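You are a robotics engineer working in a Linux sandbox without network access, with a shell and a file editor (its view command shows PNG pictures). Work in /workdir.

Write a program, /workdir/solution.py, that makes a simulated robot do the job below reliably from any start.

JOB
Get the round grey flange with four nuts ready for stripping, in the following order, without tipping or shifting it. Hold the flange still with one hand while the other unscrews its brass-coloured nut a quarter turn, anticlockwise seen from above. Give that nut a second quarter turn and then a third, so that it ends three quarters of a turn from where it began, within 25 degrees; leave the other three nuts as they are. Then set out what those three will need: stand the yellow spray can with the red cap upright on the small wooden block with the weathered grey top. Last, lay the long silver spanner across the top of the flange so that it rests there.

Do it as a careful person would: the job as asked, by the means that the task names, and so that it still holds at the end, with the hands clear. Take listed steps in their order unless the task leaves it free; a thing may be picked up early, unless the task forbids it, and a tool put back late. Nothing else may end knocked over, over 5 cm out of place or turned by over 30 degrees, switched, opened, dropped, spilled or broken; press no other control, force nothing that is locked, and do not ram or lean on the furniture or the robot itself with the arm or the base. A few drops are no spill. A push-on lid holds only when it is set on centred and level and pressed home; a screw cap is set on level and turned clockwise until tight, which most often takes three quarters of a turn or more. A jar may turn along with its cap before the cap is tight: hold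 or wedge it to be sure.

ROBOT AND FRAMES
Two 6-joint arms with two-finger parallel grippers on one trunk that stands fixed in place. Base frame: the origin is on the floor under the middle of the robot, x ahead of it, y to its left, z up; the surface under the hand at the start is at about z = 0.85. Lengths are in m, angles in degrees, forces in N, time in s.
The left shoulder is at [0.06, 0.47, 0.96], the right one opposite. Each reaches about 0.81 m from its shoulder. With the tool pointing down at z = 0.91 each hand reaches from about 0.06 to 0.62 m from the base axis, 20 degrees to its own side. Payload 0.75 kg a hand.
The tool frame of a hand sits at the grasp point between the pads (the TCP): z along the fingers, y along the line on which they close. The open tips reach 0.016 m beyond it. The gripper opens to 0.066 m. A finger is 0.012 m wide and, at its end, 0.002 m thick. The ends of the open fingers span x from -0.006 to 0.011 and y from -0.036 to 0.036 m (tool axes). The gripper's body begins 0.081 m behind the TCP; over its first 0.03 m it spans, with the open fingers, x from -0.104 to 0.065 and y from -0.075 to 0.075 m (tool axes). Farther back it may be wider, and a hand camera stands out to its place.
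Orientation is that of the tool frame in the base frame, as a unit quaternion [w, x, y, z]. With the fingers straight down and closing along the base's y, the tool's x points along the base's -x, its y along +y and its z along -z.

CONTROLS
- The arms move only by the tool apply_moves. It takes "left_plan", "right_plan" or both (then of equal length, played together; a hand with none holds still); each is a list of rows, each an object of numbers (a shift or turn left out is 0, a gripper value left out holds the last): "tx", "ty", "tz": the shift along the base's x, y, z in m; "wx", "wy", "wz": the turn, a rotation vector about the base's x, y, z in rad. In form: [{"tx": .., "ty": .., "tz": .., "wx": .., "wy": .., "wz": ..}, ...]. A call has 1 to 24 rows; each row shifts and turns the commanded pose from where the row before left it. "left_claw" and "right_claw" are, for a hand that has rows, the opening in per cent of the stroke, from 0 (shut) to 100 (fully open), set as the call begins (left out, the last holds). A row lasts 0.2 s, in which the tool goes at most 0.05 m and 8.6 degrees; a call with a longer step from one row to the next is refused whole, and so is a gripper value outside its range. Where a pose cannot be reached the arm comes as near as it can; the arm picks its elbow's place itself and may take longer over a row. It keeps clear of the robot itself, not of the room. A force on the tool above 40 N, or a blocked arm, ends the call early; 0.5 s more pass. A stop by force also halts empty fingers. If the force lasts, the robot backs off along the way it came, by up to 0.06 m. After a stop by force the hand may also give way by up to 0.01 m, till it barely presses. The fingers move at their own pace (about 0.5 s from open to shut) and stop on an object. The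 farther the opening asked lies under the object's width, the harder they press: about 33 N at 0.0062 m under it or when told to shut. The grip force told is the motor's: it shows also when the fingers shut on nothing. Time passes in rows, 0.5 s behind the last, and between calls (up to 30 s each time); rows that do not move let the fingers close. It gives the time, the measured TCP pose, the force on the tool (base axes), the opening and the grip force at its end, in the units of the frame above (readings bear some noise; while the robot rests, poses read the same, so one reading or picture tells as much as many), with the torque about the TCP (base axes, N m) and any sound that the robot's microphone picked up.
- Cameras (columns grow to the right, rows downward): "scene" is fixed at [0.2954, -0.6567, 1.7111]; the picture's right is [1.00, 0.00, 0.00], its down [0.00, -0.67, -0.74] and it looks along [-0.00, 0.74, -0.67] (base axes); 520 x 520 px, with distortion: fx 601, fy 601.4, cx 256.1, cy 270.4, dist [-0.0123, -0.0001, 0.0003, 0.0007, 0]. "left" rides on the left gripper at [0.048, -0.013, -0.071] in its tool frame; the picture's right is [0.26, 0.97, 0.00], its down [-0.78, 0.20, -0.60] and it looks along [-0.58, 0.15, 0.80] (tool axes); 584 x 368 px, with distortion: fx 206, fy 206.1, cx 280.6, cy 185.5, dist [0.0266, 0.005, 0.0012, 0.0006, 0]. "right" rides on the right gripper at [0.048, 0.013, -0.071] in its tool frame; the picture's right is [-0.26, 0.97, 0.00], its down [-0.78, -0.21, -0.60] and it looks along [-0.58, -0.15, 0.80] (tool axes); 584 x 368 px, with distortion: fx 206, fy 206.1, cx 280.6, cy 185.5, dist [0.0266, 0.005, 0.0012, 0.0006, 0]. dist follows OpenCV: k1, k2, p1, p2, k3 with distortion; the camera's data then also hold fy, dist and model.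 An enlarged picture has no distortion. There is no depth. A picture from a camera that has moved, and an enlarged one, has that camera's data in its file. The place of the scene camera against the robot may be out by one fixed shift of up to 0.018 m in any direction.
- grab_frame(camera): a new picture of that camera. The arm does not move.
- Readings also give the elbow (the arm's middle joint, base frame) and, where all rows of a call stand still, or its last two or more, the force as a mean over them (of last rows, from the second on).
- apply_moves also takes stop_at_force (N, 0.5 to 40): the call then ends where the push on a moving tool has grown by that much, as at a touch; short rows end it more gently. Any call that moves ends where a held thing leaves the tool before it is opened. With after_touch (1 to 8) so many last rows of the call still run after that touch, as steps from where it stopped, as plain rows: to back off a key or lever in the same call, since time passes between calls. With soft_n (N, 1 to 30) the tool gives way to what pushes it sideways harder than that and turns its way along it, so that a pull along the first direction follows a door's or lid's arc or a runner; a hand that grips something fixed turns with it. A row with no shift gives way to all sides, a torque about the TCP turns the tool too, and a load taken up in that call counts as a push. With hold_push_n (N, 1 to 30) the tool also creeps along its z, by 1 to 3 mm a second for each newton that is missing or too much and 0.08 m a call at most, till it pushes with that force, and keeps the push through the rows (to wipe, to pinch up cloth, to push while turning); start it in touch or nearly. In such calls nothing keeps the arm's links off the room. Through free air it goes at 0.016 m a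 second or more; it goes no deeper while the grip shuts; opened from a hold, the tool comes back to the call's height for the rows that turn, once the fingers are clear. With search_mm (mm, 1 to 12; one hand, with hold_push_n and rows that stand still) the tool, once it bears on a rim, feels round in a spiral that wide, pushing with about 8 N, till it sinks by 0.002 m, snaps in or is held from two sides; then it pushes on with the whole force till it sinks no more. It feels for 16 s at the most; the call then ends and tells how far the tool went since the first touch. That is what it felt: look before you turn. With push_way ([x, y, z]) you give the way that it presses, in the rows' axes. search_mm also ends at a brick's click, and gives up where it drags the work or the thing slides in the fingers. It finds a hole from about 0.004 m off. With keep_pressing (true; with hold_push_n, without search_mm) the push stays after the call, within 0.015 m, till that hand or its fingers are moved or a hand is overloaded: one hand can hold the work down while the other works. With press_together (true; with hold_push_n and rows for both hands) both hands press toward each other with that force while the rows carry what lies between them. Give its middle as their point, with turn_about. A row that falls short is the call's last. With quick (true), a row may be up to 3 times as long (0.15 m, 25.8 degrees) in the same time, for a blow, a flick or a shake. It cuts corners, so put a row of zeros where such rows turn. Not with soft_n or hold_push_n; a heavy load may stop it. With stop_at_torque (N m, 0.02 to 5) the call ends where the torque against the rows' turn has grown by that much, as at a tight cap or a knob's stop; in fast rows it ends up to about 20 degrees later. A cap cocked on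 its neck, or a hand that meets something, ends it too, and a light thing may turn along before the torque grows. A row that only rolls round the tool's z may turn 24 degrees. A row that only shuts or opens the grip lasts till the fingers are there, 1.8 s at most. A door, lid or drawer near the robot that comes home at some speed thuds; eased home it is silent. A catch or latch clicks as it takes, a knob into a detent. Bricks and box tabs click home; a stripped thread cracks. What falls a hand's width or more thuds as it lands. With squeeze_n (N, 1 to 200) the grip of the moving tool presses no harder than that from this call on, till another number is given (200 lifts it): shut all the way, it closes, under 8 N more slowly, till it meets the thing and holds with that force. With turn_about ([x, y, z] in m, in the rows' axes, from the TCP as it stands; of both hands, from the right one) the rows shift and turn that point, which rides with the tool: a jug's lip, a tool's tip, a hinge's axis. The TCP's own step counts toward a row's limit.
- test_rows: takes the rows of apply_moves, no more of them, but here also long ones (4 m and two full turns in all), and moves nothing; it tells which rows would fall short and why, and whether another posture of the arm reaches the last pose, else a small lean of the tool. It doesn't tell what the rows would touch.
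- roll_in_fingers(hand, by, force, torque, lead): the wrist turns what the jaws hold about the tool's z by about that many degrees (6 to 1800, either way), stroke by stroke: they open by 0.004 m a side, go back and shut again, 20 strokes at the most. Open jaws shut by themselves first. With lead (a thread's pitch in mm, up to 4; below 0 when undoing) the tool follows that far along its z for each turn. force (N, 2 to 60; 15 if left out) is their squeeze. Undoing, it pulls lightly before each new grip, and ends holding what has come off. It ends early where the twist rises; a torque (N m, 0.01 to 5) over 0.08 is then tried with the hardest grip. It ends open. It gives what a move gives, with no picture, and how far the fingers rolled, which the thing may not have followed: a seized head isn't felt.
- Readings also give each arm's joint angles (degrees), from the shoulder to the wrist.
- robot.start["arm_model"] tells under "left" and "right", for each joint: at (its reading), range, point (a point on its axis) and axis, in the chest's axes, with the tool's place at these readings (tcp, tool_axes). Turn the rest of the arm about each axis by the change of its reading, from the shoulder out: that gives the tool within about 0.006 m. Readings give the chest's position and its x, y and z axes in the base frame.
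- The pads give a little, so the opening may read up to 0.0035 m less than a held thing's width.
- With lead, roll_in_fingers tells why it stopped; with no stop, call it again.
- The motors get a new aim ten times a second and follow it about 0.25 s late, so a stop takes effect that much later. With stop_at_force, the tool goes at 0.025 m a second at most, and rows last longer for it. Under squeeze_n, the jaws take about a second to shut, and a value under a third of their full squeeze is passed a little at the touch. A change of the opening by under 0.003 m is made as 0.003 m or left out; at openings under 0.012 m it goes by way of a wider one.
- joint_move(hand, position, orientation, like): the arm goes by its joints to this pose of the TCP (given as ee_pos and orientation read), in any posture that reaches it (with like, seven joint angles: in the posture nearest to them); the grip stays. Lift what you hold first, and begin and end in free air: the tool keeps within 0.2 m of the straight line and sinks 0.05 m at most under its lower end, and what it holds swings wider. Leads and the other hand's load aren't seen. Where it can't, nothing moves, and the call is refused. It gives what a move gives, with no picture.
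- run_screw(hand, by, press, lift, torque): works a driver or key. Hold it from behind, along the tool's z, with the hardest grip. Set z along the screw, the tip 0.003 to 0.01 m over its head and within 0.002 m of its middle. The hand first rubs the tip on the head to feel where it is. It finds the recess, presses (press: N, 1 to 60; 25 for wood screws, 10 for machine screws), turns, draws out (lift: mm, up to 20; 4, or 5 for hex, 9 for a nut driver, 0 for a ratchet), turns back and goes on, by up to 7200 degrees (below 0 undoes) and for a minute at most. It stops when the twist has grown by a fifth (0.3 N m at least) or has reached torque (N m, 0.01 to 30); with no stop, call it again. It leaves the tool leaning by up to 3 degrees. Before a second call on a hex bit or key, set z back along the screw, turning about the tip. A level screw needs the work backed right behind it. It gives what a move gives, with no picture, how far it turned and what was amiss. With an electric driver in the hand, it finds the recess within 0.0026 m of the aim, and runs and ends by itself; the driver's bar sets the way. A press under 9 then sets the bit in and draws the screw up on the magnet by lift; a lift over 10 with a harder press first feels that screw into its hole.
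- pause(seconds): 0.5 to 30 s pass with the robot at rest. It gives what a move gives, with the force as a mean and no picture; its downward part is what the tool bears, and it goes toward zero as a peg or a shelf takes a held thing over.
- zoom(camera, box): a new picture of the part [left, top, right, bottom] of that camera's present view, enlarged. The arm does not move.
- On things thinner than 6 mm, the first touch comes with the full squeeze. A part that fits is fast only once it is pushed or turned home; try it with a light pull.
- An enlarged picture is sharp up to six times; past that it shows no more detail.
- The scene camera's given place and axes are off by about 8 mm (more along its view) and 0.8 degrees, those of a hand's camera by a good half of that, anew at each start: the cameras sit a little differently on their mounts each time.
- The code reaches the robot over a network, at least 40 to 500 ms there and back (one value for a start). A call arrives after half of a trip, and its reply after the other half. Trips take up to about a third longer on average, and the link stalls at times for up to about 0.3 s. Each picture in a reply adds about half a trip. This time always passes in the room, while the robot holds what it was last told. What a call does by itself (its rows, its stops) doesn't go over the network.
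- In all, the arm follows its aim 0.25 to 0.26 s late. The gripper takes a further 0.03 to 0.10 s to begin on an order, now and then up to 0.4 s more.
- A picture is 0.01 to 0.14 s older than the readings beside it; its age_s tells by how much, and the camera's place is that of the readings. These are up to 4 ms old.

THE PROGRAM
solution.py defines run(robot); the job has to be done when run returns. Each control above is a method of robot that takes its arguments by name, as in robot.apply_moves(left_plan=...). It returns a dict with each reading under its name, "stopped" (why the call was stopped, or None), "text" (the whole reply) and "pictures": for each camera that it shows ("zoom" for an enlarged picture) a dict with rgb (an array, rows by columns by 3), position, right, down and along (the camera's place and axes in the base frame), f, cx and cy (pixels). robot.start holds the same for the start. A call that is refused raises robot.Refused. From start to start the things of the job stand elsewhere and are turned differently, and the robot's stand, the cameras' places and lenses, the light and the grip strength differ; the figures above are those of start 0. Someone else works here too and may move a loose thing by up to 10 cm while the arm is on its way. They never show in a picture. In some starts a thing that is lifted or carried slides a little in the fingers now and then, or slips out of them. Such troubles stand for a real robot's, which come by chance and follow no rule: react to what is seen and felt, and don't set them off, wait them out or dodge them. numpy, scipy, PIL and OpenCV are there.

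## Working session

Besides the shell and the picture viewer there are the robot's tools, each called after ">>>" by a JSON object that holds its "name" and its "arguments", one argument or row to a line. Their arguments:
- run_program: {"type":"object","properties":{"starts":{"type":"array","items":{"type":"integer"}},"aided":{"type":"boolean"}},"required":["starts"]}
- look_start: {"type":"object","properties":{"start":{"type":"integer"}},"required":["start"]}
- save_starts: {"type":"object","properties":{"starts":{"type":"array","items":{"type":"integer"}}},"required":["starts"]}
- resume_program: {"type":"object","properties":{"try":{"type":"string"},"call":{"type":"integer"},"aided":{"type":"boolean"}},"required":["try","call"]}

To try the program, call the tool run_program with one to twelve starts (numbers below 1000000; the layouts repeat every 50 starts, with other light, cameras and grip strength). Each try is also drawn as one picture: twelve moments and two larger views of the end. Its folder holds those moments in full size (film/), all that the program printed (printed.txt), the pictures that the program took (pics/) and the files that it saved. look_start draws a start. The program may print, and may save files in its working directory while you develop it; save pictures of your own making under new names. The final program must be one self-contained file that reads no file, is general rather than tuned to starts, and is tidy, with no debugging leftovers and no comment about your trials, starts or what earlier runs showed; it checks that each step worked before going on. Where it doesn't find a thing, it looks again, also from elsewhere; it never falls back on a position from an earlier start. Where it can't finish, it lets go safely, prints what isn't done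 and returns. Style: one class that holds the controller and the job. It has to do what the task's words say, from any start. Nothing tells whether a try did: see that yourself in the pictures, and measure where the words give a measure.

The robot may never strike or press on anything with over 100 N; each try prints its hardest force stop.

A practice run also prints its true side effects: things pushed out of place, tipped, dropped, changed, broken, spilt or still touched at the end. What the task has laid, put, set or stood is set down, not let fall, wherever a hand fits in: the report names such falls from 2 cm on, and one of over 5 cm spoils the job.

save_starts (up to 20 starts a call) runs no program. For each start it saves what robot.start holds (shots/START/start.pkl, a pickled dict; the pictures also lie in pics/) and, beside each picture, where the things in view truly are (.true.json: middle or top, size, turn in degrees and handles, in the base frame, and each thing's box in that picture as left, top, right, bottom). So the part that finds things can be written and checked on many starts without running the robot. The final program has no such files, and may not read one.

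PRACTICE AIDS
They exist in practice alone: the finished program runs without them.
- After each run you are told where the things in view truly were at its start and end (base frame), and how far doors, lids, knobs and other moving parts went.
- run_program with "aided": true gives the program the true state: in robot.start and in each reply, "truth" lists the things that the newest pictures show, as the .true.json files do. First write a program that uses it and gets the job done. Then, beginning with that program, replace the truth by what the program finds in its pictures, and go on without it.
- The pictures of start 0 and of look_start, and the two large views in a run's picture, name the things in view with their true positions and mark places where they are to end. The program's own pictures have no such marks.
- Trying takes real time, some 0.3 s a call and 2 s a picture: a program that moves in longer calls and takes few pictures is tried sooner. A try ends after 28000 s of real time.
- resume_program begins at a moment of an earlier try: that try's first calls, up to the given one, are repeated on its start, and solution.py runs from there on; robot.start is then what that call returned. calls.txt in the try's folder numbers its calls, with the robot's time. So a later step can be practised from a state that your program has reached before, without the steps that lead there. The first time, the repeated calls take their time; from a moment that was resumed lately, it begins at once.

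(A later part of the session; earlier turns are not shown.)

>>> {"name": "run_program", "arguments": {
  "starts": [585,593,611,627,640]
}}

```text
start 585: the program ran to its end; ended at 755 s after 386 calls; force stops 22, the hardest at 40 N; side effects: none; picture: runs/045_start585/film.png
truly, at the start (base frame, m): bolted pipe flange middle [0.628, 0.14, 0.867], turned -68.0 degrees; brass flange nut middle [0.649, 0.19, 0.896], turned to 1080.0 degrees (shut 0.0, open 1440.0); rust remover middle [0.442, -0.293, 0.967], turned 150.0 degrees; weathered block middle [0.321, -0.091, 0.87], turned 83.0 degrees; bench spanner middle [0.328, 0.401, 0.853], turned 125.0 degrees; zinc flange nut middle [0.578, 0.161, 0.891], turned to -0.0 degrees (shut 0.0, open 1440.0); inner nail middle [0.59, -0.1, 0.93], slid to 0.0 (shut 0.0, open 0.03); outer nail middle [0.59, -0.03, 0.93], slid to 0.0 (shut 0.0, open 0.03); bracket with rivet middle [0.58, 0.39, 0.885], turned 90.0 degrees; black screw middle [0.59, -0.19, 0.902], slid to 0.029 (shut 0.0, open 0.029); black flange nut middle [0.607, 0.09, 0.891], turned to -0.0 degrees (shut 0.0, open 1440.0); nut collar middle [0.607, 0.09, 0.885], slid to -0.0 (shut -0.001, open 0.009); pine trial beam middle [0.59, -0.19, 0.885], turned 90.0 degrees; second brass screw middle [0.59, -0.27, 0.931], slid to 0.0 (shut 0.0, open 0.029); rusty flange nut middle [0.678, 0.119, 0.891], turned to -0.0 degrees (shut 0.0, open 1440.0); nut collar middle [0.678, 0.119, 0.885], slid to -0.0 (shut -0.001, open 0.009)
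truly, at the end (base frame, m): bolted pipe flange middle [0.632, 0.145, 0.867], turned -70.0 degrees; brass flange nut middle [0.655, 0.194, 0.898], turned to 1344.5 degrees (shut 0.0, open 1440.0); rust remover middle [0.323, -0.087, 1.007], turned -177.0 degrees; weathered block middle [0.321, -0.091, 0.87], turned 83.0 degrees; bench spanner middle [0.632, 0.149, 0.887], turned 110.0 degrees; impact wrench socket middle [0.618, -0.622, 1.087], turned to 0.0 degrees (shut 0.0, open 360.0); impact driver chuck middle [0.656, -0.732, 1.087], turned to 0.0 degrees (shut 0.0, open 360.0); trigger middle [0.691, -0.516, 1.029], slid to -0.0 (shut 0.0, open 0.008); trigger middle [0.691, -0.624, 1.029], slid to -0.0 (shut 0.0, open 0.008); first brass screw middle [0.59, -0.35, 0.931], slid to 0.0 (shut 0.0, open 0.029); bracket with rivet middle [0.58, 0.39, 0.885], turned 90.0 degrees; impact wrench middle [0.716, -0.625, 1.019], turned 178.0 degrees; cordless drill chuck middle [0.636, -0.838, 1.087], turned to 0.0 degrees (shut 0.0, open 360.0); trigger middle [0.691, -0.734, 1.029], slid to -0.0 (shut 0.0, open 0.008); cordless riveter middle [0.7, -0.515, 1.012], turned -179.0 degrees
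truly, parts that move: brass flange nut turns from 0 (shut) to 1440 (open) degrees: 1080 at the start, 1078.2 to 1345.1 on the way, 1344.5 at the end; zinc flange nut turns from 0 (shut) to 1440 (open) degrees: -0 at the start, -0 to -0 on the way, -0 at the end; inner nail slides from 0 (shut) to 30 (open) mm: 0 at the start, 0 to 0 on the way, 0 at the end; outer nail slides from 0 (shut) to 30 (open) mm: 0 at the start, 0 to 0 on the way, 0 at the end; black screw slides from 0 (shut) to 29 (open) mm: 29 at the start, 29 to 29 on the way, 29 at the end; black flange nut turns from 0 (shut) to 1440 (open) degrees: -0 at the start, -0 to -0 on the way, -0 at the end; nut collar slides from -1 (shut) to 9 (open) mm: -0 at the start, -0 to 6.5 on the way, -0 at the end; second brass screw slides from 0 (shut) to 29 (open) mm: 0 at the start, 0 to 0 on the way, 0 at the end
Trouble: the right hand missed the flange.
Trouble: the right hand missed the flange.
Done: the nut is turned by 267 degrees, the can and the spanner are set out.

start 593: the program ran to its end; ended at 443 s after 242 calls; force stops 0; side effects: none; picture: runs/045_start593/film.png
truly, at the start (base frame, m): bolted pipe flange middle [0.503, 0.19, 0.867], turned 7.0 degrees; brass flange nut middle [0.46, 0.223, 0.896], turned to 1080.0 degrees (shut 0.0, open 1440.0); rust remover middle [0.28, -0.21, 0.967], turned 9.0 degrees; weathered block middle [0.392, -0.024, 0.87], turned 130.0 degrees; bench spanner middle [0.33, 0.419, 0.853], turned 30.0 degrees; nut collar middle [0.46, 0.223, 0.89], slid to 0.0053 (shut -0.001, open 0.009); zinc flange nut middle [0.47, 0.147, 0.891], turned to -0.0 degrees (shut 0.0, open 1440.0); nut collar middle [0.47, 0.147, 0.885],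 slid to -0.0 (shut -0.001, open 0.009); rusty flange nut middle [0.536, 0.233, 0.891], turned to -0.0 degrees (shut 0.0, open 1440.0); outer nail middle [0.54, -0.03, 0.93], slid to 0.0 (shut 0.0, open 0.03); nut collar middle [0.536, 0.233, 0.885], slid to -0.0 (shut -0.001, open 0.009); inner nail middle [0.54, -0.1, 0.93], slid to 0.0 (shut 0.0, open 0.03); black flange nut middle [0.546, 0.157, 0.891], turned to -0.0 degrees (shut 0.0, open 1440.0); nut collar middle [0.546, 0.157, 0.885], slid to -0.0 (shut -0.001, open 0.009); bracket with rivet middle [0.53, 0.39, 0.885], turned 90.0 degrees; black screw middle [0.54, -0.19, 0.902], slid to 0.029 (shut 0.0, open 0.029)
truly, at the end (base frame, m): bolted pipe flange middle [0.503, 0.19, 0.867], turned 7.0 degrees; brass flange nut middle [0.46, 0.223, 0.898], turned to 1347.5 degrees (shut 0.0, open 1440.0); rust remover middle [0.395, -0.022, 1.008], turned 15.0 degrees; weathered block middle [0.392, -0.024, 0.87], turned 130.0 degrees; bench spanner middle [0.507, 0.19, 0.887], turned 8.0 degrees; impact wrench socket middle [0.568, -0.622, 1.087], turned to 0.0 degrees (shut 0.0, open 360.0); impact driver chuck middle [0.606, -0.732, 1.087], turned to 0.0 degrees (shut 0.0, open 360.0); nut collar middle [0.46, 0.223, 0.892], slid to 0.0066 (shut -0.001, open 0.009); trigger middle [0.641, -0.624, 1.029], slid to -0.0 (shut 0.0, open 0.008); bracket with rivet middle [0.53, 0.39, 0.885], turned 90.0 degrees; rusty flange nut middle [0.536, 0.233, 0.891], turned to -0.0 degrees (shut 0.0, open 1440.0); impact wrench middle [0.666, -0.625, 1.019], turned 178.0 degrees; nut collar middle [0.536, 0.233, 0.885], slid to -0.0 (shut -0.001, open 0.009); first brass screw middle [0.54, -0.35, 0.931], slid to 0.0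 (shut 0.0, open 0.029); zinc flange nut middle [0.47, 0.147, 0.891], turned to -0.0 degrees (shut 0.0, open 1440.0); cordless drill chuck middle [0.586, -0.838, 1.087], turned to 0.0 degrees (shut 0.0, open 360.0)
truly, parts that move: brass flange nut turns from 0 (shut) to 1440 (open) degrees: 1080 at the start, 1079.9 to 1347.5 on the way, 1347.5 at the end; nut collar slides from -1 (shut) to 9 (open) mm: 5.3 at the start, -0 to 6.6 on the way, -0 at the end; zinc flange nut turns from 0 (shut) to 1440 (open) degrees: -0 at the start, -0 to -0 on the way, -0 at the end; rusty flange nut turns from 0 (shut) to 1440 (open) degrees: -0 at the start, -0 to -0 on the way, -0 at the end; outer nail slides from 0 (shut) to 30 (open) mm: 0 at the start, 0 to 0 on the way, 0 at the end; inner nail slides from 0 (shut) to 30 (open) mm: 0 at the start, 0 to 0 on the way, 0 at the end; black flange nut turns from 0 (shut) to 1440 (open) degrees: -0 at the start, -0 to -0 on the way, -0 at the end; black screw slides from 0 (shut) to 29 (open) mm: 29 at the start, 29 to 29 on the way, 29 at the end
Trouble: the spanner is not between the fingers.
Done: the nut is turned by 269 degrees, the can and the spanner are set out.

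start 611: the program ran to its end; ended at 360 s after 206 calls; force stops 0; side effects: none; picture: runs/045_start611/film.png
truly, at the start (base frame, m): bolted pipe flange middle [0.54, 0.247, 0.867], turned -75.0 degrees; brass flange nut middle [0.567, 0.294, 0.896], turned to 1080.0 degrees (shut 0.0, open 1440.0); rust remover middle [0.388, -0.214, 0.967], turned -104.0 degrees; weathered block middle [0.333, 0.026, 0.87], turned -6.0 degrees; bench spanner middle [0.363, 0.356, 0.853], turned 100.0 degrees; zinc flange nut middle [0.493, 0.274, 0.891], turned to -0.0 degrees (shut 0.0, open 1440.0); nut collar middle [0.493, 0.274, 0.885], slid to -0.0 (shut -0.001, open 0.009); impact wrench socket middle [0.568, -0.572, 1.087], turned to 0.0 degrees (shut 0.0, open 360.0); nut collar middle [0.567, 0.294, 0.89], slid to 0.0053 (shut -0.001, open 0.009); black flange nut middle [0.513, 0.2, 0.891], turned to -0.0 degrees (shut 0.0, open 1440.0); bracket with rivet middle [0.53, 0.44, 0.885], turned 90.0 degrees; rusty flange nut middle [0.587, 0.22, 0.891], turned to -0.0 degrees (shut 0.0, open 1440.0); trigger middle [0.641, -0.466, 1.029], slid to -0.0 (shut 0.0, open 0.008); first brass screw middle [0.54, -0.3, 0.931], slid to 0.0 (shut 0.0, open 0.029); impact driver chuck middle [0.606, -0.682, 1.087], turned to 0.0 degrees (shut 0.0, open 360.0); trigger middle [0.641, -0.574, 1.029], slid to -0.0 (shut 0.0, open 0.008)
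truly, at the end (base frame, m): bolted pipe flange middle [0.54, 0.247, 0.867], turned -75.0 degrees; brass flange nut middle [0.567, 0.294, 0.898], turned to 1349.3 degrees (shut 0.0, open 1440.0); rust remover middle [0.333, 0.021, 1.008], turned -80.0 degrees; weathered block middle [0.333, 0.026, 0.87], turned -6.0 degrees; bench spanner middle [0.564, 0.254, 0.887], turned -164.0 degrees; impact wrench socket middle [0.568, -0.572, 1.087], turned to 0.0 degrees (shut 0.0, open 360.0); impact driver chuck middle [0.606, -0.682, 1.087], turned to 0.0 degrees (shut 0.0, open 360.0); zinc flange nut middle [0.493, 0.274, 0.891], turned to -0.0 degrees (shut 0.0, open 1440.0); nut collar middle [0.493, 0.274, 0.885], slid to -0.0 (shut -0.001, open 0.009); trigger middle [0.641, -0.574, 1.029], slid to -0.0 (shut 0.0, open 0.008); cordless drill chuck middle [0.586, -0.788, 1.087], turned to 0.0 degrees (shut 0.0, open 360.0); trigger middle [0.641, -0.466, 1.029], slid to -0.0 (shut 0.0, open 0.008); bracket with rivet middle [0.53, 0.44, 0.885], turned 90.0 degrees; trigger middle [0.641, -0.684, 1.029], slid to -0.0 (shut 0.0, open 0.008); impact wrench middle [0.666, -0.575, 1.019], turned 178.0 degrees; nut collar middle [0.567, 0.294, 0.892], slid to 0.0066 (shut -0.001, open 0.009)
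truly, parts that move: brass flange nut turns from 0 (shut) to 1440 (open) degrees: 1080 at the start, 1079.9 to 1349.3 on the way, 1349.3 at the end; zinc flange nut turns from 0 (shut) to 1440 (open) degrees: -0 at the start, -0 to -0 on the way, -0 at the end; nut collar slides from -1 (shut) to 9 (open) mm: -0 at the start, -0 to 6.6 on the way, 6.6 at the end; impact wrench socket turns from 0 (shut) to 360 (open) degrees: 0 at the start, 0 to 0 on the way, 0 at the end; black flange nut turns from 0 (shut) to 1440 (open) degrees: -0 at the start, -0 to -0 on the way, -0 at the end; rusty flange nut turns from 0 (shut) to 1440 (open) degrees: -0 at the start, -0 to -0 on the way, -0 at the end; trigger slides from 0 (shut) to 8 (open) mm: -0 at the start, -0 to -0 on the way, -0 at the end; first brass screw slides from 0 (shut) to 29 (open) mm: 0 at the start, 0 to 0 on the way, 0 at the end
Done: the nut is turned by 270 degrees, the can and the spanner are set out.

start 627: the program ran to its end; ended at 427 s after 221 calls; force stops 0; side effects: none; picture: runs/045_start627/film.png
truly, at the start (base frame, m): bolted pipe flange middle [0.463, 0.129, 0.867], turned 176.0 degrees; brass flange nut middle [0.499, 0.088, 0.896], turned to 1080.0 degrees (shut 0.0, open 1440.0); rust remover middle [0.365, -0.137, 0.967], turned 8.0 degrees; weathered block middle [0.265, -0.029, 0.87], turned -95.0 degrees; bench spanner middle [0.347, 0.417, 0.853], turned -105.0 degrees; black flange nut middle [0.427, 0.17, 0.891], turned to -0.0 degrees (shut 0.0, open 1440.0); nut collar middle [0.427, 0.17, 0.885], slid to -0.0 (shut -0.001, open 0.009); rusty flange nut middle [0.422, 0.093, 0.891], turned to -0.0 degrees (shut 0.0, open 1440.0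); impact wrench socket middle [0.568, -0.622, 1.087], turned to 0.0 degrees (shut 0.0, open 360.0); zinc flange nut middle [0.504, 0.165, 0.891], turned to -0.0 degrees (shut 0.0, open 1440.0); nut collar middle [0.504, 0.165, 0.885], slid to -0.0 (shut -0.001, open 0.009); nut collar middle [0.499, 0.088, 0.89], slid to 0.0053 (shut -0.001, open 0.009); first brass screw middle [0.54, -0.35, 0.931], slid to 0.0 (shut 0.0, open 0.029); trigger middle [0.641, -0.516, 1.029], slid to -0.0 (shut 0.0, open 0.008); second brass screw middle [0.54, -0.27, 0.931], slid to 0.0 (shut 0.0, open 0.029); trigger middle [0.641, -0.624, 1.029], slid to -0.0 (shut 0.0, open 0.008)
truly, at the end (base frame, m): bolted pipe flange middle [0.463, 0.13, 0.867], turned 177.0 degrees; brass flange nut middle [0.499, 0.089, 0.898], turned to 1348.8 degrees (shut 0.0, open 1440.0); rust remover middle [0.264, -0.031, 1.008], turned 23.0 degrees; weathered block middle [0.265, -0.029, 0.87], turned -95.0 degrees; bench spanner middle [0.462, 0.135, 0.887], turned 87.0 degrees; impact wrench socket middle [0.568, -0.622, 1.087], turned to 0.0 degrees (shut 0.0, open 360.0); impact driver chuck middle [0.606, -0.732, 1.087], turned to 0.0 degrees (shut 0.0, open 360.0); black flange nut middle [0.427, 0.17, 0.891], turned to -0.0 degrees (shut 0.0, open 1440.0); trigger middle [0.641, -0.624, 1.029], slid to -0.0 (shut 0.0, open 0.008); nut collar middle [0.427, 0.17, 0.885], slid to -0.0 (shut -0.001, open 0.009); bracket with rivet middle [0.53, 0.39, 0.885], turned 90.0 degrees; impact wrench middle [0.666, -0.625, 1.019], turned 178.0 degrees; cordless drill chuck middle [0.586, -0.838, 1.087], turned to 0.0 degrees (shut 0.0, open 360.0); first brass screw middle [0.54, -0.35, 0.931],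 slid to 0.0 (shut 0.0, open 0.029); zinc flange nut middle [0.503, 0.166, 0.891], turned to -0.0 degrees (shut 0.0, open 1440.0); trigger middle [0.641, -0.734, 1.029], slid to -0.0 (shut 0.0, open 0.008)
truly, parts that move: brass flange nut turns from 0 (shut) to 1440 (open) degrees: 1080 at the start, 1079.7 to 1348.8 on the way, 1348.8 at the end; black flange nut turns from 0 (shut) to 1440 (open) degrees: -0 at the start, -0 to -0 on the way, -0 at the end; nut collar slides from -1 (shut) to 9 (open) mm: -0 at the start, -0 to 6.6 on the way, -0 at the end; rusty flange nut turns from 0 (shut) to 1440 (open) degrees: -0 at the start, -0 to -0 on the way, -0 at the end; impact wrench socket turns from 0 (shut) to 360 (open) degrees: 0 at the start, 0 to 0 on the way, 0 at the end; zinc flange nut turns from 0 (shut) to 1440 (open) degrees: -0 at the start, -0 to -0 on the way, -0 at the end; first brass screw slides from 0 (shut) to 29 (open) mm: 0 at the start, 0 to 0 on the way, 0 at the end; trigger slides from 0 (shut) to 8 (open) mm: -0 at the start, -0 to -0 on the way, -0 at the end
Done: the nut is turned by 271 degrees, the can and the spanner are set out.

start 640: the program ran to its end; ended at 476 s after 242 calls; force stops 0; side effects: none; picture: runs/045_start640/film.png
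truly, at the start (base frame, m): bolted pipe flange middle [0.533, 0.168, 0.867], turned 35.0 degrees; brass flange nut middle [0.48, 0.178, 0.896], turned to 1080.0 degrees (shut 0.0, open 1440.0); rust remover middle [0.27, -0.245, 0.967], turned 80.0 degrees; weathered block middle [0.354, -0.034, 0.87], turned 140.0 degrees; bench spanner middle [0.281, 0.364, 0.853], turned 49.0 degrees; nut collar middle [0.48, 0.178, 0.89], slid to 0.0053 (shut -0.001, open 0.009); inner nail middle [0.54, -0.1, 0.93], slid to 0.0 (shut 0.0, open 0.03); outer nail middle [0.54, -0.03, 0.93], slid to 0.0 (shut 0.0, open 0.03); zinc flange nut middle [0.523, 0.115, 0.891], turned to -0.0 degrees (shut 0.0, open 1440.0); black screw middle [0.54, -0.19, 0.902], slid to 0.029 (shut 0.0, open 0.029); rusty flange nut middle [0.542, 0.221, 0.891], turned to -0.0 degrees (shut 0.0, open 1440.0); nut collar middle [0.523, 0.115, 0.885], slid to -0.0 (shut -0.001, open 0.009); nut collar middle [0.542, 0.221, 0.885], slid to -0.0 (shut -0.001, open 0.009); pine trial beam middle [0.54, -0.19, 0.885], turned 90.0 degrees; second brass screw middle [0.54, -0.27, 0.931], slid to 0.0 (shut 0.0, open 0.029); black flange nut middle [0.586, 0.159, 0.891], turned to -0.0 degrees (shut 0.0, open 1440.0)
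truly, at the end (base frame, m): bolted pipe flange middle [0.533, 0.168, 0.867], turned 35.0 degrees; brass flange nut middle [0.48, 0.178, 0.898], turned to 1347.7 degrees (shut 0.0, open 1440.0); rust remover middle [0.353, -0.032, 1.008], turned 89.0 degrees; weathered block middle [0.354, -0.034, 0.87], turned 140.0 degrees; bench spanner middle [0.534, 0.166, 0.887], turned -62.0 degrees; impact wrench socket middle [0.569, -0.622, 1.087], turned to 0.0 degrees (shut 0.0, open 360.0); impact driver chuck middle [0.606, -0.731, 1.087], turned to 0.0 degrees (shut 0.0, open 360.0); trigger middle [0.642, -0.624, 1.029], slid to -0.0 (shut 0.0, open 0.008); bracket with rivet middle [0.53, 0.39, 0.885], turned 90.0 degrees; nut collar middle [0.48, 0.178, 0.892], slid to 0.0066 (shut -0.001, open 0.009); impact wrench middle [0.666, -0.625, 1.019], turned 178.0 degrees; first brass screw middle [0.54, -0.35, 0.931], slid to 0.0 (shut 0.0, open 0.029); cordless drill chuck middle [0.587, -0.838, 1.087], turned to 0.0 degrees (shut 0.0, open 360.0); rusty flange nut middle [0.542, 0.221, 0.891], turned to -0.0 degrees (shut 0.0, open 1440.0); cordless riveter middle [0.65, -0.515, 1.012], turned -179.0 degrees; trigger middle [0.642, -0.733, 1.029], slid to -0.0 (shut 0.0, open 0.008)
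truly, parts that move: brass flange nut turns from 0 (shut) to 1440 (open) degrees: 1080 at the start, 1079.9 to 1347.7 on the way, 1347.7 at the end; nut collar slides from -1 (shut) to 9 (open) mm: 5.3 at the start, -0 to 6.6 on the way, 6.6 at the end; inner nail slides from 0 (shut) to 30 (open) mm: 0 at the start, 0 to 0 on the way, 0 at the end; outer nail slides from 0 (shut) to 30 (open) mm: 0 at the start, 0 to 0 on the way, 0 at the end; zinc flange nut turns from 0 (shut) to 1440 (open) degrees: -0 at the start, -0 to -0 on the way, -0 at the end; black screw slides from 0 (shut) to 29 (open) mm: 29 at the start, 29 to 29 on the way, 29 at the end; rusty flange nut turns from 0 (shut) to 1440 (open) degrees: -0 at the start, -0 to -0 on the way, -0 at the end; second brass screw slides from 0 (shut) to 29 (open) mm: 0 at the start, 0 to 0 on the way, 0 at the end
Done: the nut is turned by 268 degrees, the can and the spanner are set out.
```

```bash
cd /workdir && md5sum solution.py && cat runs/045_start585/printed.txt && wc -l runs/045_start585/calls.txt && sed -n 1,200p runs/045_start585/calls.txt | cut -c1-170
```

```text
68ac689cec9ba380b937767708525080  solution.py
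Trouble: the right hand missed the flange.
Trouble: the right hand missed the flange.
Done: the nut is turned by 267 degrees, the can and the spanner are set out.
386 runs/045_start585/calls.txt
1 0.2 s grab_frame
2 0.5 s zoom
3 15.1 s apply_moves
4 18.7 s apply_moves
5 18.8 s grab_frame
6 19.1 s zoom
7 28.5 s grab_frame
8 29.0 s zoom
9 32.6 s apply_moves
10 38.0 s apply_moves
11 43.2 s apply_moves
12 43.3 s grab_frame
13 43.8 s zoom
14 44.6 s grab_frame
15 75.6 s apply_moves
16 81.1 s apply_moves
17 82.2 s apply_moves
18 82.3 s grab_frame
19 90.9 s apply_moves
20 92.1 s apply_moves
21 92.2 s grab_frame
22 93.8 s apply_moves
23 94.7 s apply_moves
24 98.2 s apply_moves
25 101.7 s apply_moves
26 102.6 s apply_moves
27 107.9 s apply_moves
28 107.9 s grab_frame
29 108.5 s zoom
30 111.2 s apply_moves
31 112.4 s apply_moves
32 113.3 s apply_moves
33 114.3 s apply_moves
34 114.4 s grab_frame
35 115.0 s zoom
36 116.2 s apply_moves
37 117.8 s apply_moves
38 118.8 s apply_moves
39 119.8 s apply_moves
40 119.9 s zoom
41 121.0 s apply_moves
42 123.0 s apply_moves
43 124.2 s apply_moves
44 124.3 s zoom
45 125.4 s apply_moves
46 127.0 s apply_moves
47 127.8 s apply_moves
48 127.9 s zoom
49 129.5 s apply_moves
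50 130.8 s apply_moves
51 132.0 s apply_moves
52 133.5 s apply_moves
53 135.1 s apply_moves
54 136.4 s apply_moves
55 138.0 s apply_moves
56 140.8 s apply_moves
57 141.8 s apply_moves
58 142.8 s apply_moves
59 142.8 s grab_frame
60 143.4 s zoom
61 144.8 s apply_moves
62 146.2 s apply_moves
63 147.4 s apply_moves
64 148.5 s apply_moves
65 148.6 s zoom
66 149.9 s apply_moves
67 153.3 s apply_moves
68 156.7 s apply_moves
69 158.1 s apply_moves
70 160.2 s apply_moves
71 165.7 s apply_moves
72 166.7 s apply_moves
73 168.7 s apply_moves
74 170.4 s apply_moves
75 176.1 s apply_moves
76 180.7 s apply_moves
77 181.7 s apply_moves
78 181.8 s grab_frame
79 182.1 s zoom
80 195.9 s apply_moves
81 196.0 s grab_frame
82 196.3 s zoom
83 204.6 s grab_frame
84 205.1 s zoom
85 208.8 s apply_moves
86 214.3 s apply_moves
87 218.3 s apply_moves
88 218.3 s grab_frame
89 218.8 s zoom
90 219.4 s grab_frame
91 250.4 s apply_moves
92 255.9 s apply_moves
93 257.1 s apply_moves
94 257.2 s grab_frame
95 265.1 s apply_moves
96 266.2 s apply_moves
97 266.3 s grab_frame
98 268.0 s apply_moves
99 269.2 s apply_moves
100 272.6 s apply_moves
101 275.9 s apply_moves
102 276.9 s apply_moves
103 282.2 s apply_moves
104 282.3 s grab_frame
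105 282.8 s zoom
106 285.7 s apply_moves
107 286.9 s apply_moves
108 287.0 s grab_frame
109 287.5 s zoom
110 288.8 s apply_moves
111 290.2 s apply_moves
112 291.2 s apply_moves
113 291.3 s zoom
114 292.5 s apply_moves
115 293.6 s apply_moves
116 294.6 s apply_moves
117 294.6 s zoom
118 295.8 s apply_moves
119 297.0 s apply_moves
120 300.4 s apply_moves
121 301.6 s apply_moves
122 303.6 s apply_moves
123 304.6 s apply_moves
124 304.6 s zoom
125 305.8 s apply_moves
126 306.8 s apply_moves
127 307.9 s apply_moves
128 308.9 s apply_moves
129 309.0 s zoom
130 310.6 s apply_moves
131 311.8 s apply_moves
132 313.1 s apply_moves
133 314.7 s apply_moves
134 316.2 s apply_moves
135 318.0 s apply_moves
136 319.4 s apply_moves
137 322.1 s apply_moves
138 323.1 s apply_moves
139 324.1 s apply_moves
140 324.2 s grab_frame
141 324.8 s zoom
142 326.1 s apply_moves
143 327.4 s apply_moves
144 328.8 s apply_moves
145 329.8 s apply_moves
146 329.9 s zoom
147 331.0 s apply_moves
148 334.4 s apply_moves
149 337.8 s apply_moves
150 338.9 s apply_moves
151 340.9 s apply_moves
152 341.9 s apply_moves
153 341.9 s zoom
154 343.1 s apply_moves
155 344.1 s apply_moves
156 345.1 s apply_moves
157 346.1 s apply_moves
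158 347.1 s apply_moves
159 348.9 s apply_moves
160 349.8 s apply_moves
161 349.9 s zoom
162 351.4 s apply_moves
163 352.8 s apply_moves
164 355.6 s apply_moves
165 356.8 s apply_moves
166 358.0 s apply_moves
167 359.0 s apply_moves
168 359.1 s grab_frame
169 359.6 s zoom
170 360.9 s apply_moves
171 362.1 s apply_moves
172 363.5 s apply_moves
173 365.7 s apply_moves
174 366.6 s apply_moves
175 366.7 s zoom
176 367.8 s apply_moves
177 369.4 s apply_moves
178 370.2 s apply_moves
179 370.3 s zoom
180 371.4 s apply_moves
181 372.4 s apply_moves
182 373.5 s apply_moves
183 374.6 s apply_moves
184 375.6 s apply_moves
185 376.6 s apply_moves
186 377.6 s apply_moves
187 377.6 s zoom
188 378.9 s apply_moves
189 380.0 s apply_moves
190 381.8 s apply_moves
191 383.2 s apply_moves
192 384.2 s apply_moves
193 385.2 s apply_moves
194 386.6 s apply_moves
195 387.5 s apply_moves
196 388.5 s apply_moves
197 389.5 s apply_moves
198 390.9 s apply_moves
199 392.3 s apply_moves
200 393.5 s apply_moves
```

View /workdir/runs/045_start585/film.png

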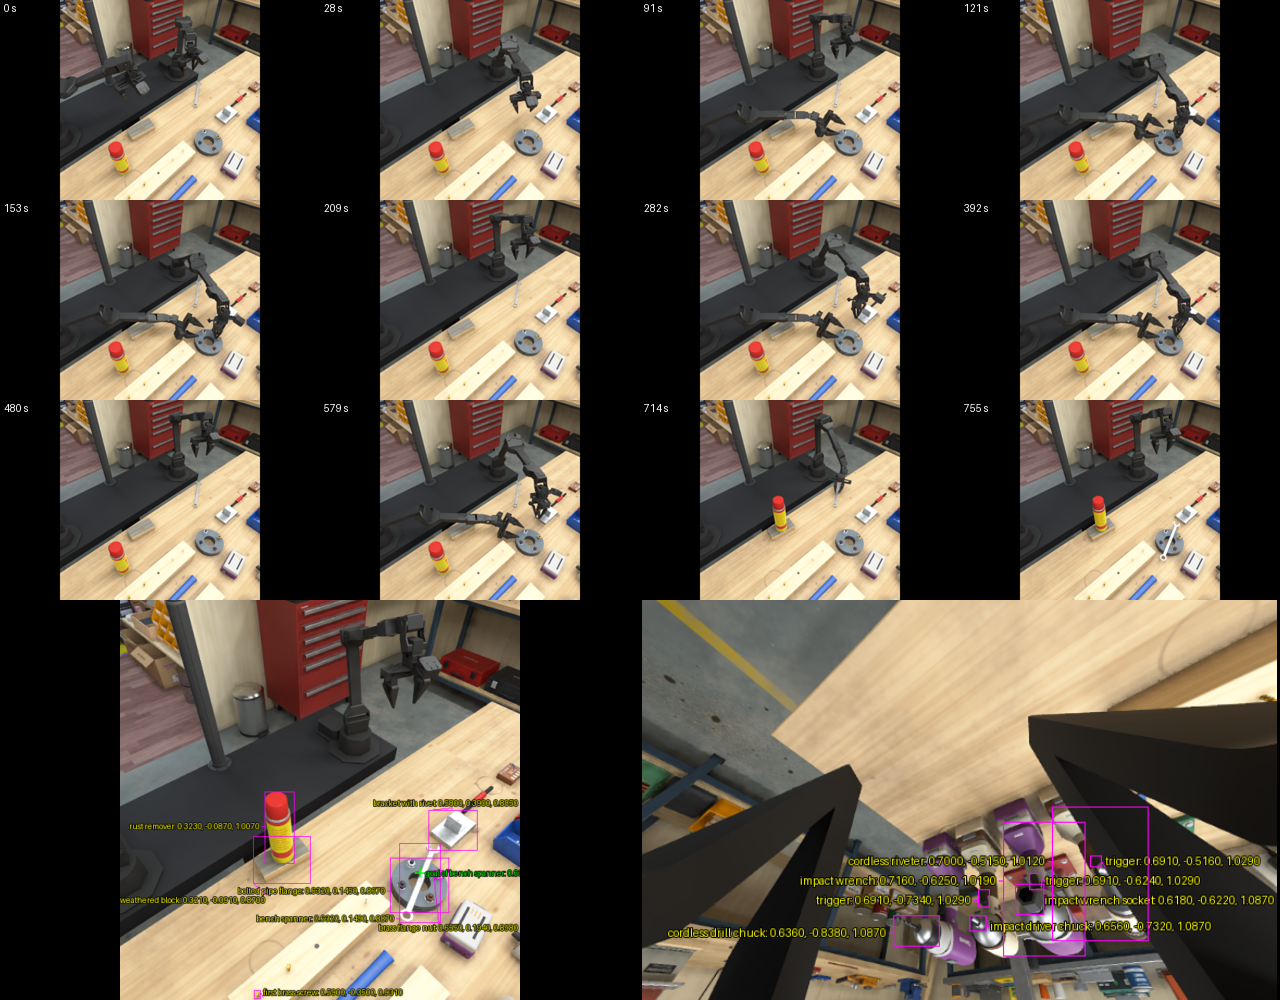

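```bash
cd /workdir && ls dev dev/src* && grep -nE "^\s*def |^class " solution.py
```

```text
dev:
around.sh
base.py
calib.py
cols.py
colset.pkl
colset_old.pkl
drop.py
e1.py
e10.py
e2.py
e3.py
e4.py
e5.py
e6.py
e7.py
e8.py
e9.py
ed.py
f1.pkl
f2.pkl
full.py
grid.py
hooks.py
joints.py
lay.pkl
layouts.py
lib.py
m.png
m2.png
mk.py
mont.py
o1.txt
o2.txt
o_margin.txt
rect.py
rest.pkl
scenes_0.png
scenes_12.png
scenes_18.png
scenes_6.png
sec.sh
show.py
src_012
src_013
src_014
src_019
src_022
src_024
src_026
src_027
src_031
src_final1
src_final2
sum.py
t_23.py
t_43.py
t_66.py
t_73.py
t_aside.py
t_b2.py
t_bare.py
t_bias.py
t_brass.py
t_calls.py
t_can.py
t_can2.py
t_can3.py
t_can4.py
t_cb.py
t_clip.py
t_col2.py
t_colset.py
t_colshow.py
t_cv.py
t_dead.py
t_dims.py
t_dims2.py
t_drag.py
t_expo.py
t_fl.py
t_fl2.py
t_h23.py
t_h35.py
t_hold.py
t_inrun.py
t_lean.py
t_lean2.py
t_lean3.py
t_lean4.py
t_lev.py
t_margin.py
t_moves.py
t_nut.py
t_pickz.py
t_pickz2.py
t_places.py
t_plan.py
t_plan2.py
t_plan3.py
t_rest.py
t_rest2.py
t_rest3.py
t_scene.py
t_scene2.py
t_seek.py
t_shift.py
t_skew.py
t_slack.py
t_sp.py
t_sp3.py
t_sp35.py
t_sp36.py
t_sp4.py
t_spl.py
t_sptruth.py
t_spv.py
t_tips.py
t_tmp.py
t_truth.py
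t_unclip.py
t_wrist.py
topview.py
unused.py

dev/src_012:
a_head.py
b_geom.py
c_vision.py
d_body.py
e_plan.py
f_job.py

dev/src_013:
a_head.py
b_geom.py
c_vision.py
d_body.py
e_plan.py
f_job.py

dev/src_014:
a_head.py
b_geom.py
c_vision.py
d_body.py
e_plan.py
f_job.py

dev/src_019:
a_head.py
b_geom.py
c_vision.py
d_body.py
e_plan.py
f_job.py

dev/src_022:
a_head.py
b_geom.py
c_vision.py
d_body.py
e_plan.py
f_job.py

dev/src_024:
a_head.py
b_geom.py
c_vision.py
d_body.py
e_plan.py
f_job.py

dev/src_026:
a_head.py
b_geom.py
c_vision.py
d_body.py
e_plan.py
f_job.py

dev/src_027:
a_head.py
b_geom.py
c_vision.py
d_body.py
e_plan.py
f_job.py

dev/src_031:
a_head.py
b_geom.py
c_vision.py
d_body.py
e_plan.py
f_job.py

dev/src_final1:
a_head.py
b_geom.py
c_vision.py
d_body.py
e_plan.py
f_job.py

dev/src_final2:
a_head.py
b_geom.py
c_vision.py
d_body.py
e_plan.py
f_job.py
45:def turn(axis, degrees):
50:def rotvec(matrix):
54:def swing_between(a, b):
61:def heading(vector):
65:def azimuth(hand, point):
70:def bearing(degrees):
75:def wrap(degrees, period=360.0):
79:def level_distance(a, b):
83:def tool_axes(yaw, pitch, roll=0.0):
89:def on_bench(x, y, yaw=0.0):
93:def place(pose, points):
98:def local(pose, points):
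102:def yaw_of(pose):
106:def tilt_of(pose):
110:def slope_of(pose):
115:def compose(outer, inner):
119:def relative(frame, pose):
123:def inverse(pose):
127:def shifted(pose, by):
131:def backed(pose, by):
136:def without(layout, *names):
152:def project(view, points):
167:def sample(image, pixels):
175:def ramp(value, low, high):
179:def colour_maps(rgb):
185:def bench_colours(picture, rgb):
193:def restored(rgb, wood):
203:def make_view(picture):
212:def masked(view, hulls, margin):
224:def surface_classes(maps, wood):
239:def surfaces_at(view, points):
247:def templates(name, u, v):
249:    def box(length, width):
271:def peaks(points, scores, apart, count):
280:def search_flat(view, name, near, reach):
289:    def mean_over(surface, region, least):
318:def search_can(view, near, reach, slant):
336:def line(a, b, count, kind):
343:def arc(radius, z, start, end, count, kind, centre=(0.0, 0.0)):
350:def polygon(corners, z, spacing, kind):
355:def facing(eye, radius):
361:def flanks(eye, radius, low, high, count, kind):
367:def flange_outline(eye):
379:def nut_outline(eye):
387:def can_outline(eye):
400:def slab_outline(size, kind):
405:def spanner_outline(eye):
415:def fingers_outline(gap):
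433:def nudged(pose, change):
438:def find_edges(view, pixels, normals, kinds, window):
458:def fit(view, outline, guess, spread, window):
490:def fit_any(view, outline, guesses, spread, window):
501:def face_brass(view, flange):
525:def fit_nut(view, flange):
537:def through_nut(flange, fitted):
543:def search(view, name, near, reach, slant):
548:def best_fit(view, name, candidates, slant):
560:def locate_can(view, known, reach, slant):
565:def locate_flange(view, known, reach, slant):
581:def round_about(spanner, along=(0,), up=(0,)):
587:def propped_up(spanner):
593:def seek(view, layout, name, near, reach, slant):
615:def refit_spanner(view, known):
627:def at_rest(name, seen):
637:def finger_corners(side, gap):
645:def finger_tips(gap):
649:def finger_points(gap):
663:def box_surface(low, high, spacing=0.02):
672:def box_distance(points, low, high):
677:def post_distance(points, radius, height):
682:def hand_distance(points, gap):
690:def thing_distance(name, pose, points):
703:def room_clearance(layout, points, but=()):
708:def reach_slack(hand, pose):
719:def elbow_and_wrist(hand, pose):
728:def wrist_angles(hand, pose):
737:def within_reach(hand, pose, slack=0.02):
746:def arm_hulls(hand, pose, gap):
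753:def arm_coordinates(hand, pose):
762:def arm_pose(hand, coordinates):
768:def arm_clearance(layout, hand, pose, but=()):
775:def hand_clearance(layout, hand, pose, gap, but=()):
781:def lack(clearance, wanted):
786:def route(layout, hand, start, goal, gap, load=None, lowest=0.0):
791:    def clearance(pose):
824:def nut_pose(flange, yaw, lean):
830:def press_pose(spot, yaw, pitch, roll=0.0, gap=0.0):
838:def cap_pose(foot, pitch):
843:def plan_hold(layout, as_read, failed, like=None):
853:    def pressing(gap, angle, radius, slant, pitch, roll):
857:    def cost(choice, gap):
904:def bareness(layout, views, points):
906:    def through(view):
916:def spots_aside(layout, hold):
920:    def suits(spot):
929:def awkwardness(layout, pose, but):
940:def plan_places(layout, views, failed):
948:    def option(way, skew, shift):
961:def spanner_grips(layout, alongs, missed):
975:def plan_spanner(layout, views, missed, failed):
984:def hemmed_in(layout, grip, missed):
991:def plan_drag(layout, views, missed):
995:    def crowding(points, wanted):
999:    def beside(along):
1002:    def cost(shift):
1025:def require(condition, trouble):
1030:def in_steps(change, length):
1036:class FlangeJob:
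1039:    def __init__(self, robot):
1055:    def reading(self, hand):
1059:    def skew_at(self, hand, position):
1064:    def as_read(self, hand, pose):
1067:    def as_read_at_flange(self, hand, pose):
1071:    def pose(self, hand):
1075:    def opening(self, hand):
1078:    def level(self, hand, seen, yaw=None):
1091:    def shift_layout(self, shift):
1098:    def send(self, hand, steps, **options):
1116:    def follow(self, hand, poses, stride):
1126:    def settle(self, hand, pose, level=0.002, upright=0.004, tries=10):
1144:    def lift(self, hand, by, way=UP):
1154:    def travel(self, hand, pose, lowest=0.0):
1165:    def park(self, hand):
1170:    def grip(self, hand, gap):
1174:    def roll(self, hand, degrees):
1178:    def push_down(self, hand, force, inward=0.0, **options):
1189:    def view(self, camera):
1192:    def placed(self, camera, picture, taken_at=None):
1201:    def view_of(self, camera, picture):
1207:    def close_up(self, camera, point, radius):
1217:    def calibrate(self, hand, view):
1227:    def look_from(self, hand, point, back, height, pitch):
1236:    def survey(self, *names):
1255:    def find(self, *names):
1263:    def scout(self, *missing):
1272:    def sight(self, camera, name, near=None, reach=0.14):
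1281:    def sight_flange(self, hand, slant):
1293:    def take_bearings(self, hand):
1300:    def level_on_flange(self, hand, reach=0.03):
1310:    def plan_hands(self):
1312:        def room_by_can(hold):
1327:    def hold_flange(self, hold):
1329:        def target(height):
1343:    def press_flange(self, pose):
1345:        def short(depth):
1357:    def press_again(self):
1362:    def count_turn(self, nut):
1371:    def check_nut_from_above(self):
1376:    def check_nut_between_fingers(self):
1385:    def stroke(self, hold, most):
1387:        def flats():
1390:        def at_nut(yaw):
1416:    def rise_off_nut(self):
1422:    def turn_nut(self):
1440:    def unscrew(self, hold):
1461:    def take(self, hand, name, pose):
1468:    def check_load(self, hand):
1476:    def carried(self, hand):
1479:    def bringing(self, hand, pose):
1483:    def let_go(self, hand):
1491:    def put_down(self, hand):
1497:    def put_back(self, hand):
1507:    def look_at_can(self):
1511:    def pick_can(self, destination):
1528:    def carry_can(self, foot):
1536:    def bare_spot(self, spots):
1546:    def set_can_aside(self, spots):
1553:    def sight_can_over_block(self, touching):
1572:    def can_is_set(self):
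1578:    def stand_can(self):
1608:    def look_at_spanner(self):
1609:        def shows():
1618:    def pick_spanner(self, grip):
1620:        def target(height):
1642:    def drag_spanner_free(self):
1651:    def spanner_on_flange(self):
1655:    def spanner_lies_level(self):
1663:    def lay_spanner(self):
1677:        def target(height):
1700:    def withdraw(self):
1714:    def attempt(self, step):
1726:    def run(self):
1740:def run(robot):
```

```bash
cd /workdir && cat dev/mk.py && cat dev/full.py && grep -n "missed the flange" -n solution.py
```

```text
import sys,glob
src=''.join(open(f).read() for f in sorted(glob.glob('/workdir/src/*.py')))
if sys.argv[1]!='final': src+=open('/workdir/dev/hooks.py').read()+open('/workdir/dev/'+sys.argv[1]).read()
compile(src,'solution.py','exec'); open('/workdir/solution.py','w').write(src)
def run(robot):
    try: dev_job(robot).run()
    except Exception as e:
        import traceback; log(traceback.format_exc()); print('CRASH', repr(e)[:150])
1354:        require(on_top and level_distance(self.pose("right")[0], pose[0]) < 0.015, "the right hand missed the flange")
```

```bash
cd /workdir && sed -n 1,45p solution.py && sed -n 705,785p solution.py && sed -n 820,903p solution.py
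```

```text
"""Ready a bolted flange for stripping.

The right hand holds the flange down while the left turns the brass nut by three
quarter turns. Then the spray can is stood on the block and the spanner is laid
across the flange.

The scene camera gives the layout. The arms' readings are off by millimetres and
degrees, so each hand looks at a thing with its own camera before it touches it
and aims at the thing as it appears in that arm's own readings.

A pose is a pair (position, rotation matrix) in the base frame. A thing's pose has
its origin on the bench under its middle. Angles are in degrees.
"""
from collections import namedtuple
from itertools import product

import cv2
import numpy as np
from scipy.ndimage import gaussian_filter1d
from scipy.optimize import differential_evolution
from scipy.spatial.transform import Rotation

UP = np.array([0.0, 0.0, 1.0])
BENCH_Z = 0.85

# The things of the job (m). The flange's x axis points at the brass nut.
FLANGE_R, BORE_R, FLANGE_H, BOLT_R = 0.075, 0.030, 0.034, 0.054
NUT_FLATS, BRASS_TOP, STUD_R, STUD_TOP = 0.019, 0.0513, 0.0053, 0.056
CAN_R, CAN_H, CAP_R = 0.0312, 0.235, 0.0278
BLOCK = (0.150, 0.070, 0.040)
BEAM, NAIL_TOP = (0.420, 0.090, 0.070), 0.102
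SPANNER_L, SPANNER_W, SPANNER_H = 0.268, 0.0147, 0.0065
TOP = dict(flange=FLANGE_H, block=BLOCK[2], beam=BEAM[2], spanner=SPANNER_H, can=CAN_H)

# The robot (m).
HANDS = ("left", "right")
SHOULDER = dict(left=np.array([0.06, 0.47, 0.96]), right=np.array([0.06, -0.47, 0.96]))
UPPER_ARM, FOREARM, WRIST_TO_TCP, ARM_REACH = 0.3059, 0.300, 0.1997, 0.80
MAX_DROOP, MAX_WRIST_BEND, MAX_WRIST_ROLL = np.radians(81.3), 118.0, 175.0
FULL_GAP, TIP_Z = 0.066, 0.0156


# ------------------------------------------------------------------ geometry

def turn(axis, degrees):
    return min([thing_distance(name, pose, points).min() for name, pose in layout.items() if name not in but] + [1.0])


def reach_slack(hand, pose):
    """How much farther out the wrist could go at this height."""
    wrist = pose[0] - WRIST_TO_TCP * pose[1][:, 2] - SHOULDER[hand]
    lowest_elbow = UPPER_ARM * np.cos(MAX_DROOP)
    if wrist[2] > (UPPER_ARM + FOREARM) * np.cos(MAX_DROOP):
        farthest = np.sqrt(max((UPPER_ARM + FOREARM) ** 2 - wrist[2] ** 2, 0))
    else:
        farthest = UPPER_ARM * np.sin(MAX_DROOP) + np.sqrt(max(FOREARM ** 2 - (wrist[2] - lowest_elbow) ** 2, 0))
    return farthest - np.hypot(wrist[0], wrist[1])


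def elbow_and_wrist(hand, pose):
    wrist = pose[0] - WRIST_TO_TCP * pose[1][:, 2] - SHOULDER[hand]
    span = np.linalg.norm(wrist)
    bend = np.arccos(np.clip((UPPER_ARM ** 2 + span ** 2 - FOREARM ** 2) / (2 * UPPER_ARM * span), -1, 1))
    droop = np.arccos(wrist[2] / span) - bend
    elbow = UPPER_ARM * (np.sin(droop) * bearing(heading(wrist)) + np.cos(droop) * UP)
    return SHOULDER[hand] + elbow, SHOULDER[hand] + wrist


def wrist_angles(hand, pose):
    """The wrist's bend, and the turn that is left to its roll joint beside the forearm's twist."""
    elbow, wrist = elbow_and_wrist(hand, pose)
    along, aside = (wrist - elbow) / np.linalg.norm(wrist - elbow), bearing(azimuth(hand, wrist) + 90)
    m = np.array([np.cross(aside, along), aside, along]) @ pose[1]
    roll = heading([m[0, 0] + m[1, 1], m[1, 0] - m[0, 1]]) - heading(m[:, 2])
    return np.degrees(np.arccos(np.clip(m[2, 2], -1, 1))), roll


def within_reach(hand, pose, slack=0.02):
    """The pose, drawn toward the shoulder as far as the arm's length and the wrist's bend demand."""
    inward = -bearing(azimuth(hand, pose[0]))
    pose = shifted(pose, max(slack - reach_slack(hand, pose), 0) * inward)
    while level_distance(pose[0], SHOULDER[hand]) > 0.25 and wrist_angles(hand, pose)[0] > MAX_WRIST_BEND:
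        pose = shifted(pose, 0.01 * inward)
    return pose


def arm_hulls(hand, pose, gap):
    """Corners of the convex parts of a hand and its forearm: the fingers first."""
    parts = [finger_corners(side, gap) for side in (1, -1)] + [list(product(*box.T)) for box in BODY_BOXES]
    cube = np.array(list(product((-0.03, 0.03), repeat=3)))
    return [place(pose, part) for part in parts] + [np.vstack([joint + cube for joint in elbow_and_wrist(hand, pose)])]


def arm_coordinates(hand, pose):
    """A pose as heading, distance and height from the shoulder, swing from upright, and roll."""
    toward = azimuth(hand, pose[0])
    axes = turn(UP, -toward) @ pose[1]
    swing = swing_between(-UP, axes[:, 2])
    roll = heading(-Rotation.from_rotvec(-swing).apply(axes[:, 0]))
    return np.array([toward, level_distance(pose[0], SHOULDER[hand]), pose[0][2], swing[0], swing[1], roll])


def arm_pose(hand, coordinates):
    toward, distance, height, *swing, roll = coordinates
    position = SHOULDER[hand] * [1, 1, 0] + distance * bearing(toward) + height * UP
    return position, turn(UP, toward) @ Rotation.from_rotvec([*swing, 0]).as_matrix() @ tool_axes(roll, 90)


def arm_clearance(layout, hand, pose, but=()):
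    """The least distance from the forearm and elbow to the things of a layout."""
    elbow, wrist = elbow_and_wrist(hand, pose)
    forearm = np.linspace(elbow, wrist, 12)
    return min(room_clearance(layout, forearm, but) - 0.035, room_clearance(layout, elbow[None], but) - 0.055)


def hand_clearance(layout, hand, pose, gap, but=()):
    """The least distance from a hand and its arm to the things of a layout."""
    points = place(pose, np.vstack([finger_points(gap), BODY_POINTS]))
    return min(room_clearance(layout, points, but), arm_clearance(layout, hand, pose, but))


def lack(clearance, wanted):
    """A cost that is 0 from the wanted clearance on and 1 where none is left."""
    return np.maximum(1 - np.asarray(clearance) / wanted, 0) ** 2


# which it has room to turn, and the optimiser's figures from which these follow.
Hold = namedtuple("Hold", "cost pose gap lean yaw choice")


def nut_pose(flange, yaw, lean):
    """The left hand round the brass nut, leaning by a level rotation vector (degrees)."""
    axes = Rotation.from_rotvec([*lean, 0], degrees=True).as_matrix() @ tool_axes(yaw, 90)
    return place(flange, [BOLT_R, 0, FLANGE_H + 0.0125]) - axes[:, 2] * (TIP_Z - 0.0035), axes


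def press_pose(spot, yaw, pitch, roll=0.0, gap=0.0):
    """A hand with the lowest corner of its fingertips on a spot."""
    axes = tool_axes(yaw, pitch, roll)
    tips = finger_tips(gap) @ axes.T
    weights = np.exp((tips[:, 2].min() - tips[:, 2]) / 0.001)
    return spot - weights @ tips / weights.sum(), axes


def cap_pose(foot, pitch):
    """The right hand round the cap of a can whose foot is here."""
    return foot + CAP_GRIP_Z * UP, tool_axes(azimuth("right", foot), pitch)


def plan_hold(layout, as_read, failed, like=None):
    """How both hands fit onto the flange, clear of each other and of the other things.

    as_read gives a hand's pose in its arm's readings, for which the joints' limits hold.
    The plan keeps away from those that have failed, and near an earlier one if that is given.
    """
    flange, ajar = layout["flange"], finger_points(NUT_GAP)
    toward = {hand: azimuth(hand, flange[0]) for hand in HANDS}
    failed_bodies = [place(compose(flange, hold.pose), BODY_POINTS) for hold in failed]

    def pressing(gap, angle, radius, slant, pitch, roll):
        spot = flange[0] - radius * bearing(toward["right"] + angle) + FLANGE_H * UP
        return press_pose(spot, toward["right"] + slant, pitch, roll, gap)

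    def cost(choice, gap):
        angle, radius, slant, pitch, roll, yaw, *lean = choice
        right = pressing(gap, *choice[:5])
        left = [nut_pose(flange, toward["left"] + yaw + turned, lean) for turned in np.linspace(0, STROKE_ROOM, 4)]
        raised = [backed(left[0], NUT_HOVER), backed(left[3], NUT_HOVER), backed(left[1], 0.07)]
        fingers, body = place(right, finger_points(gap)), place(right, BODY_POINTS)
        points = np.vstack([fingers, body])
        apart = hand_distance(np.vstack([local(pose, points) for pose in left + raised]), NUT_GAP).min()
        left_points = np.vstack([place(pose, ajar) for pose in left] + [place(pose, BODY_POINTS) for pose in left[::3]])
        aimed = as_read("right", right)
        slack = dict(right=reach_slack("right", aimed),
                     left=min(reach_slack("left", as_read("left", pose)) for pose in (left[0], raised[0])))
        sunk = [shifted(aimed, -share * PRESS_DEPTH * UP) for share in (0.5, 1)]
        bends, rolls = np.abs([wrist_angles("right", pose) for pose in sunk]).T
        novelty = [np.linalg.norm(other - body, axis=1).mean() for other in failed_bodies]
        return (1.5 * lack(apart, 0.03) + 8 * lack(apart, 0.015)
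                + 2 * lack(slack["right"], 0.008) + 0.1 * lack(slack["right"], 0.03)
                + 0.1 * lack(reach_slack("right", sunk[1]), 0.008)
                + 0.8 * lack(bends.min(), 12) + 3 * lack(MAX_WRIST_ROLL - rolls.max(), 30) + lack(novelty, 0.06).sum()
                + 3 * lack(slack["left"], 0.02) + 0.5 * lack(slack["left"], 0.04)
                + 3 * lack(min(body[:, 2].min() - BENCH_Z, thing_distance("flange", flange, body).min()), 0.018)
                + 2 * lack(thing_distance("nuts", flange, points).min(), 0.010)
                + 8 * lack(thing_distance("flange", flange, fingers).min() + 0.01, 0.01)
                + 2 * lack(FLANGE_R - radius, 0.015)
                + 3 * lack(hand_clearance(layout, "right", right, gap, but=["flange"]), 0.025)
                + 3 * lack(room_clearance(layout, left_points, but=["flange"]), 0.015)
                + 0.08 * (roll / 90) ** 2 + 0.08 * (slant / 45) ** 2 + 0.05 * ((45 - pitch) / 25) ** 2
                + 0.2 * (np.hypot(*lean) / 22) ** 2 + 0.3 * (np.hypot(*lean) / 22) ** 6)

    if like:
        leeway = [6, 0.008, 3, 3, 5, 0.1, 0.1, 0.1]
        ranges = [(like.gap, np.c_[like.choice - leeway, like.choice + leeway])]
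    else:
        turning = [(-150, 150 - STROKE_ROOM), (-26, 26), (-26, 26)]
        ranges = 2 * [(gap, [(-130, 130), (0.040, 0.071), (-50, 50), (14, 65), rolls] + turning)
                      for gap, rolls in [(0.0, (-100, 100)), (WIDE_GAP, (15, 110)), (WIDE_GAP, (-110, -15))]]
    plans = []
    for seed, (gap, bounds) in enumerate(ranges):
        best = differential_evolution(cost, bounds, args=(gap,), strategy="randtobest1bin", maxiter=25 if like else 60,
                                      popsize=9, tol=0, mutation=(0.4, 0.9), recombination=0.8, seed=seed, polish=False)
        pose = relative(flange, pressing(gap, *best.x[:5]))
        plans.append(Hold(best.fun, pose, gap, best.x[6:], toward["left"] + best.x[5], best.x))
        if best.fun < 0.6:
            break
    return min(plans, key=lambda plan: plan.cost)
```

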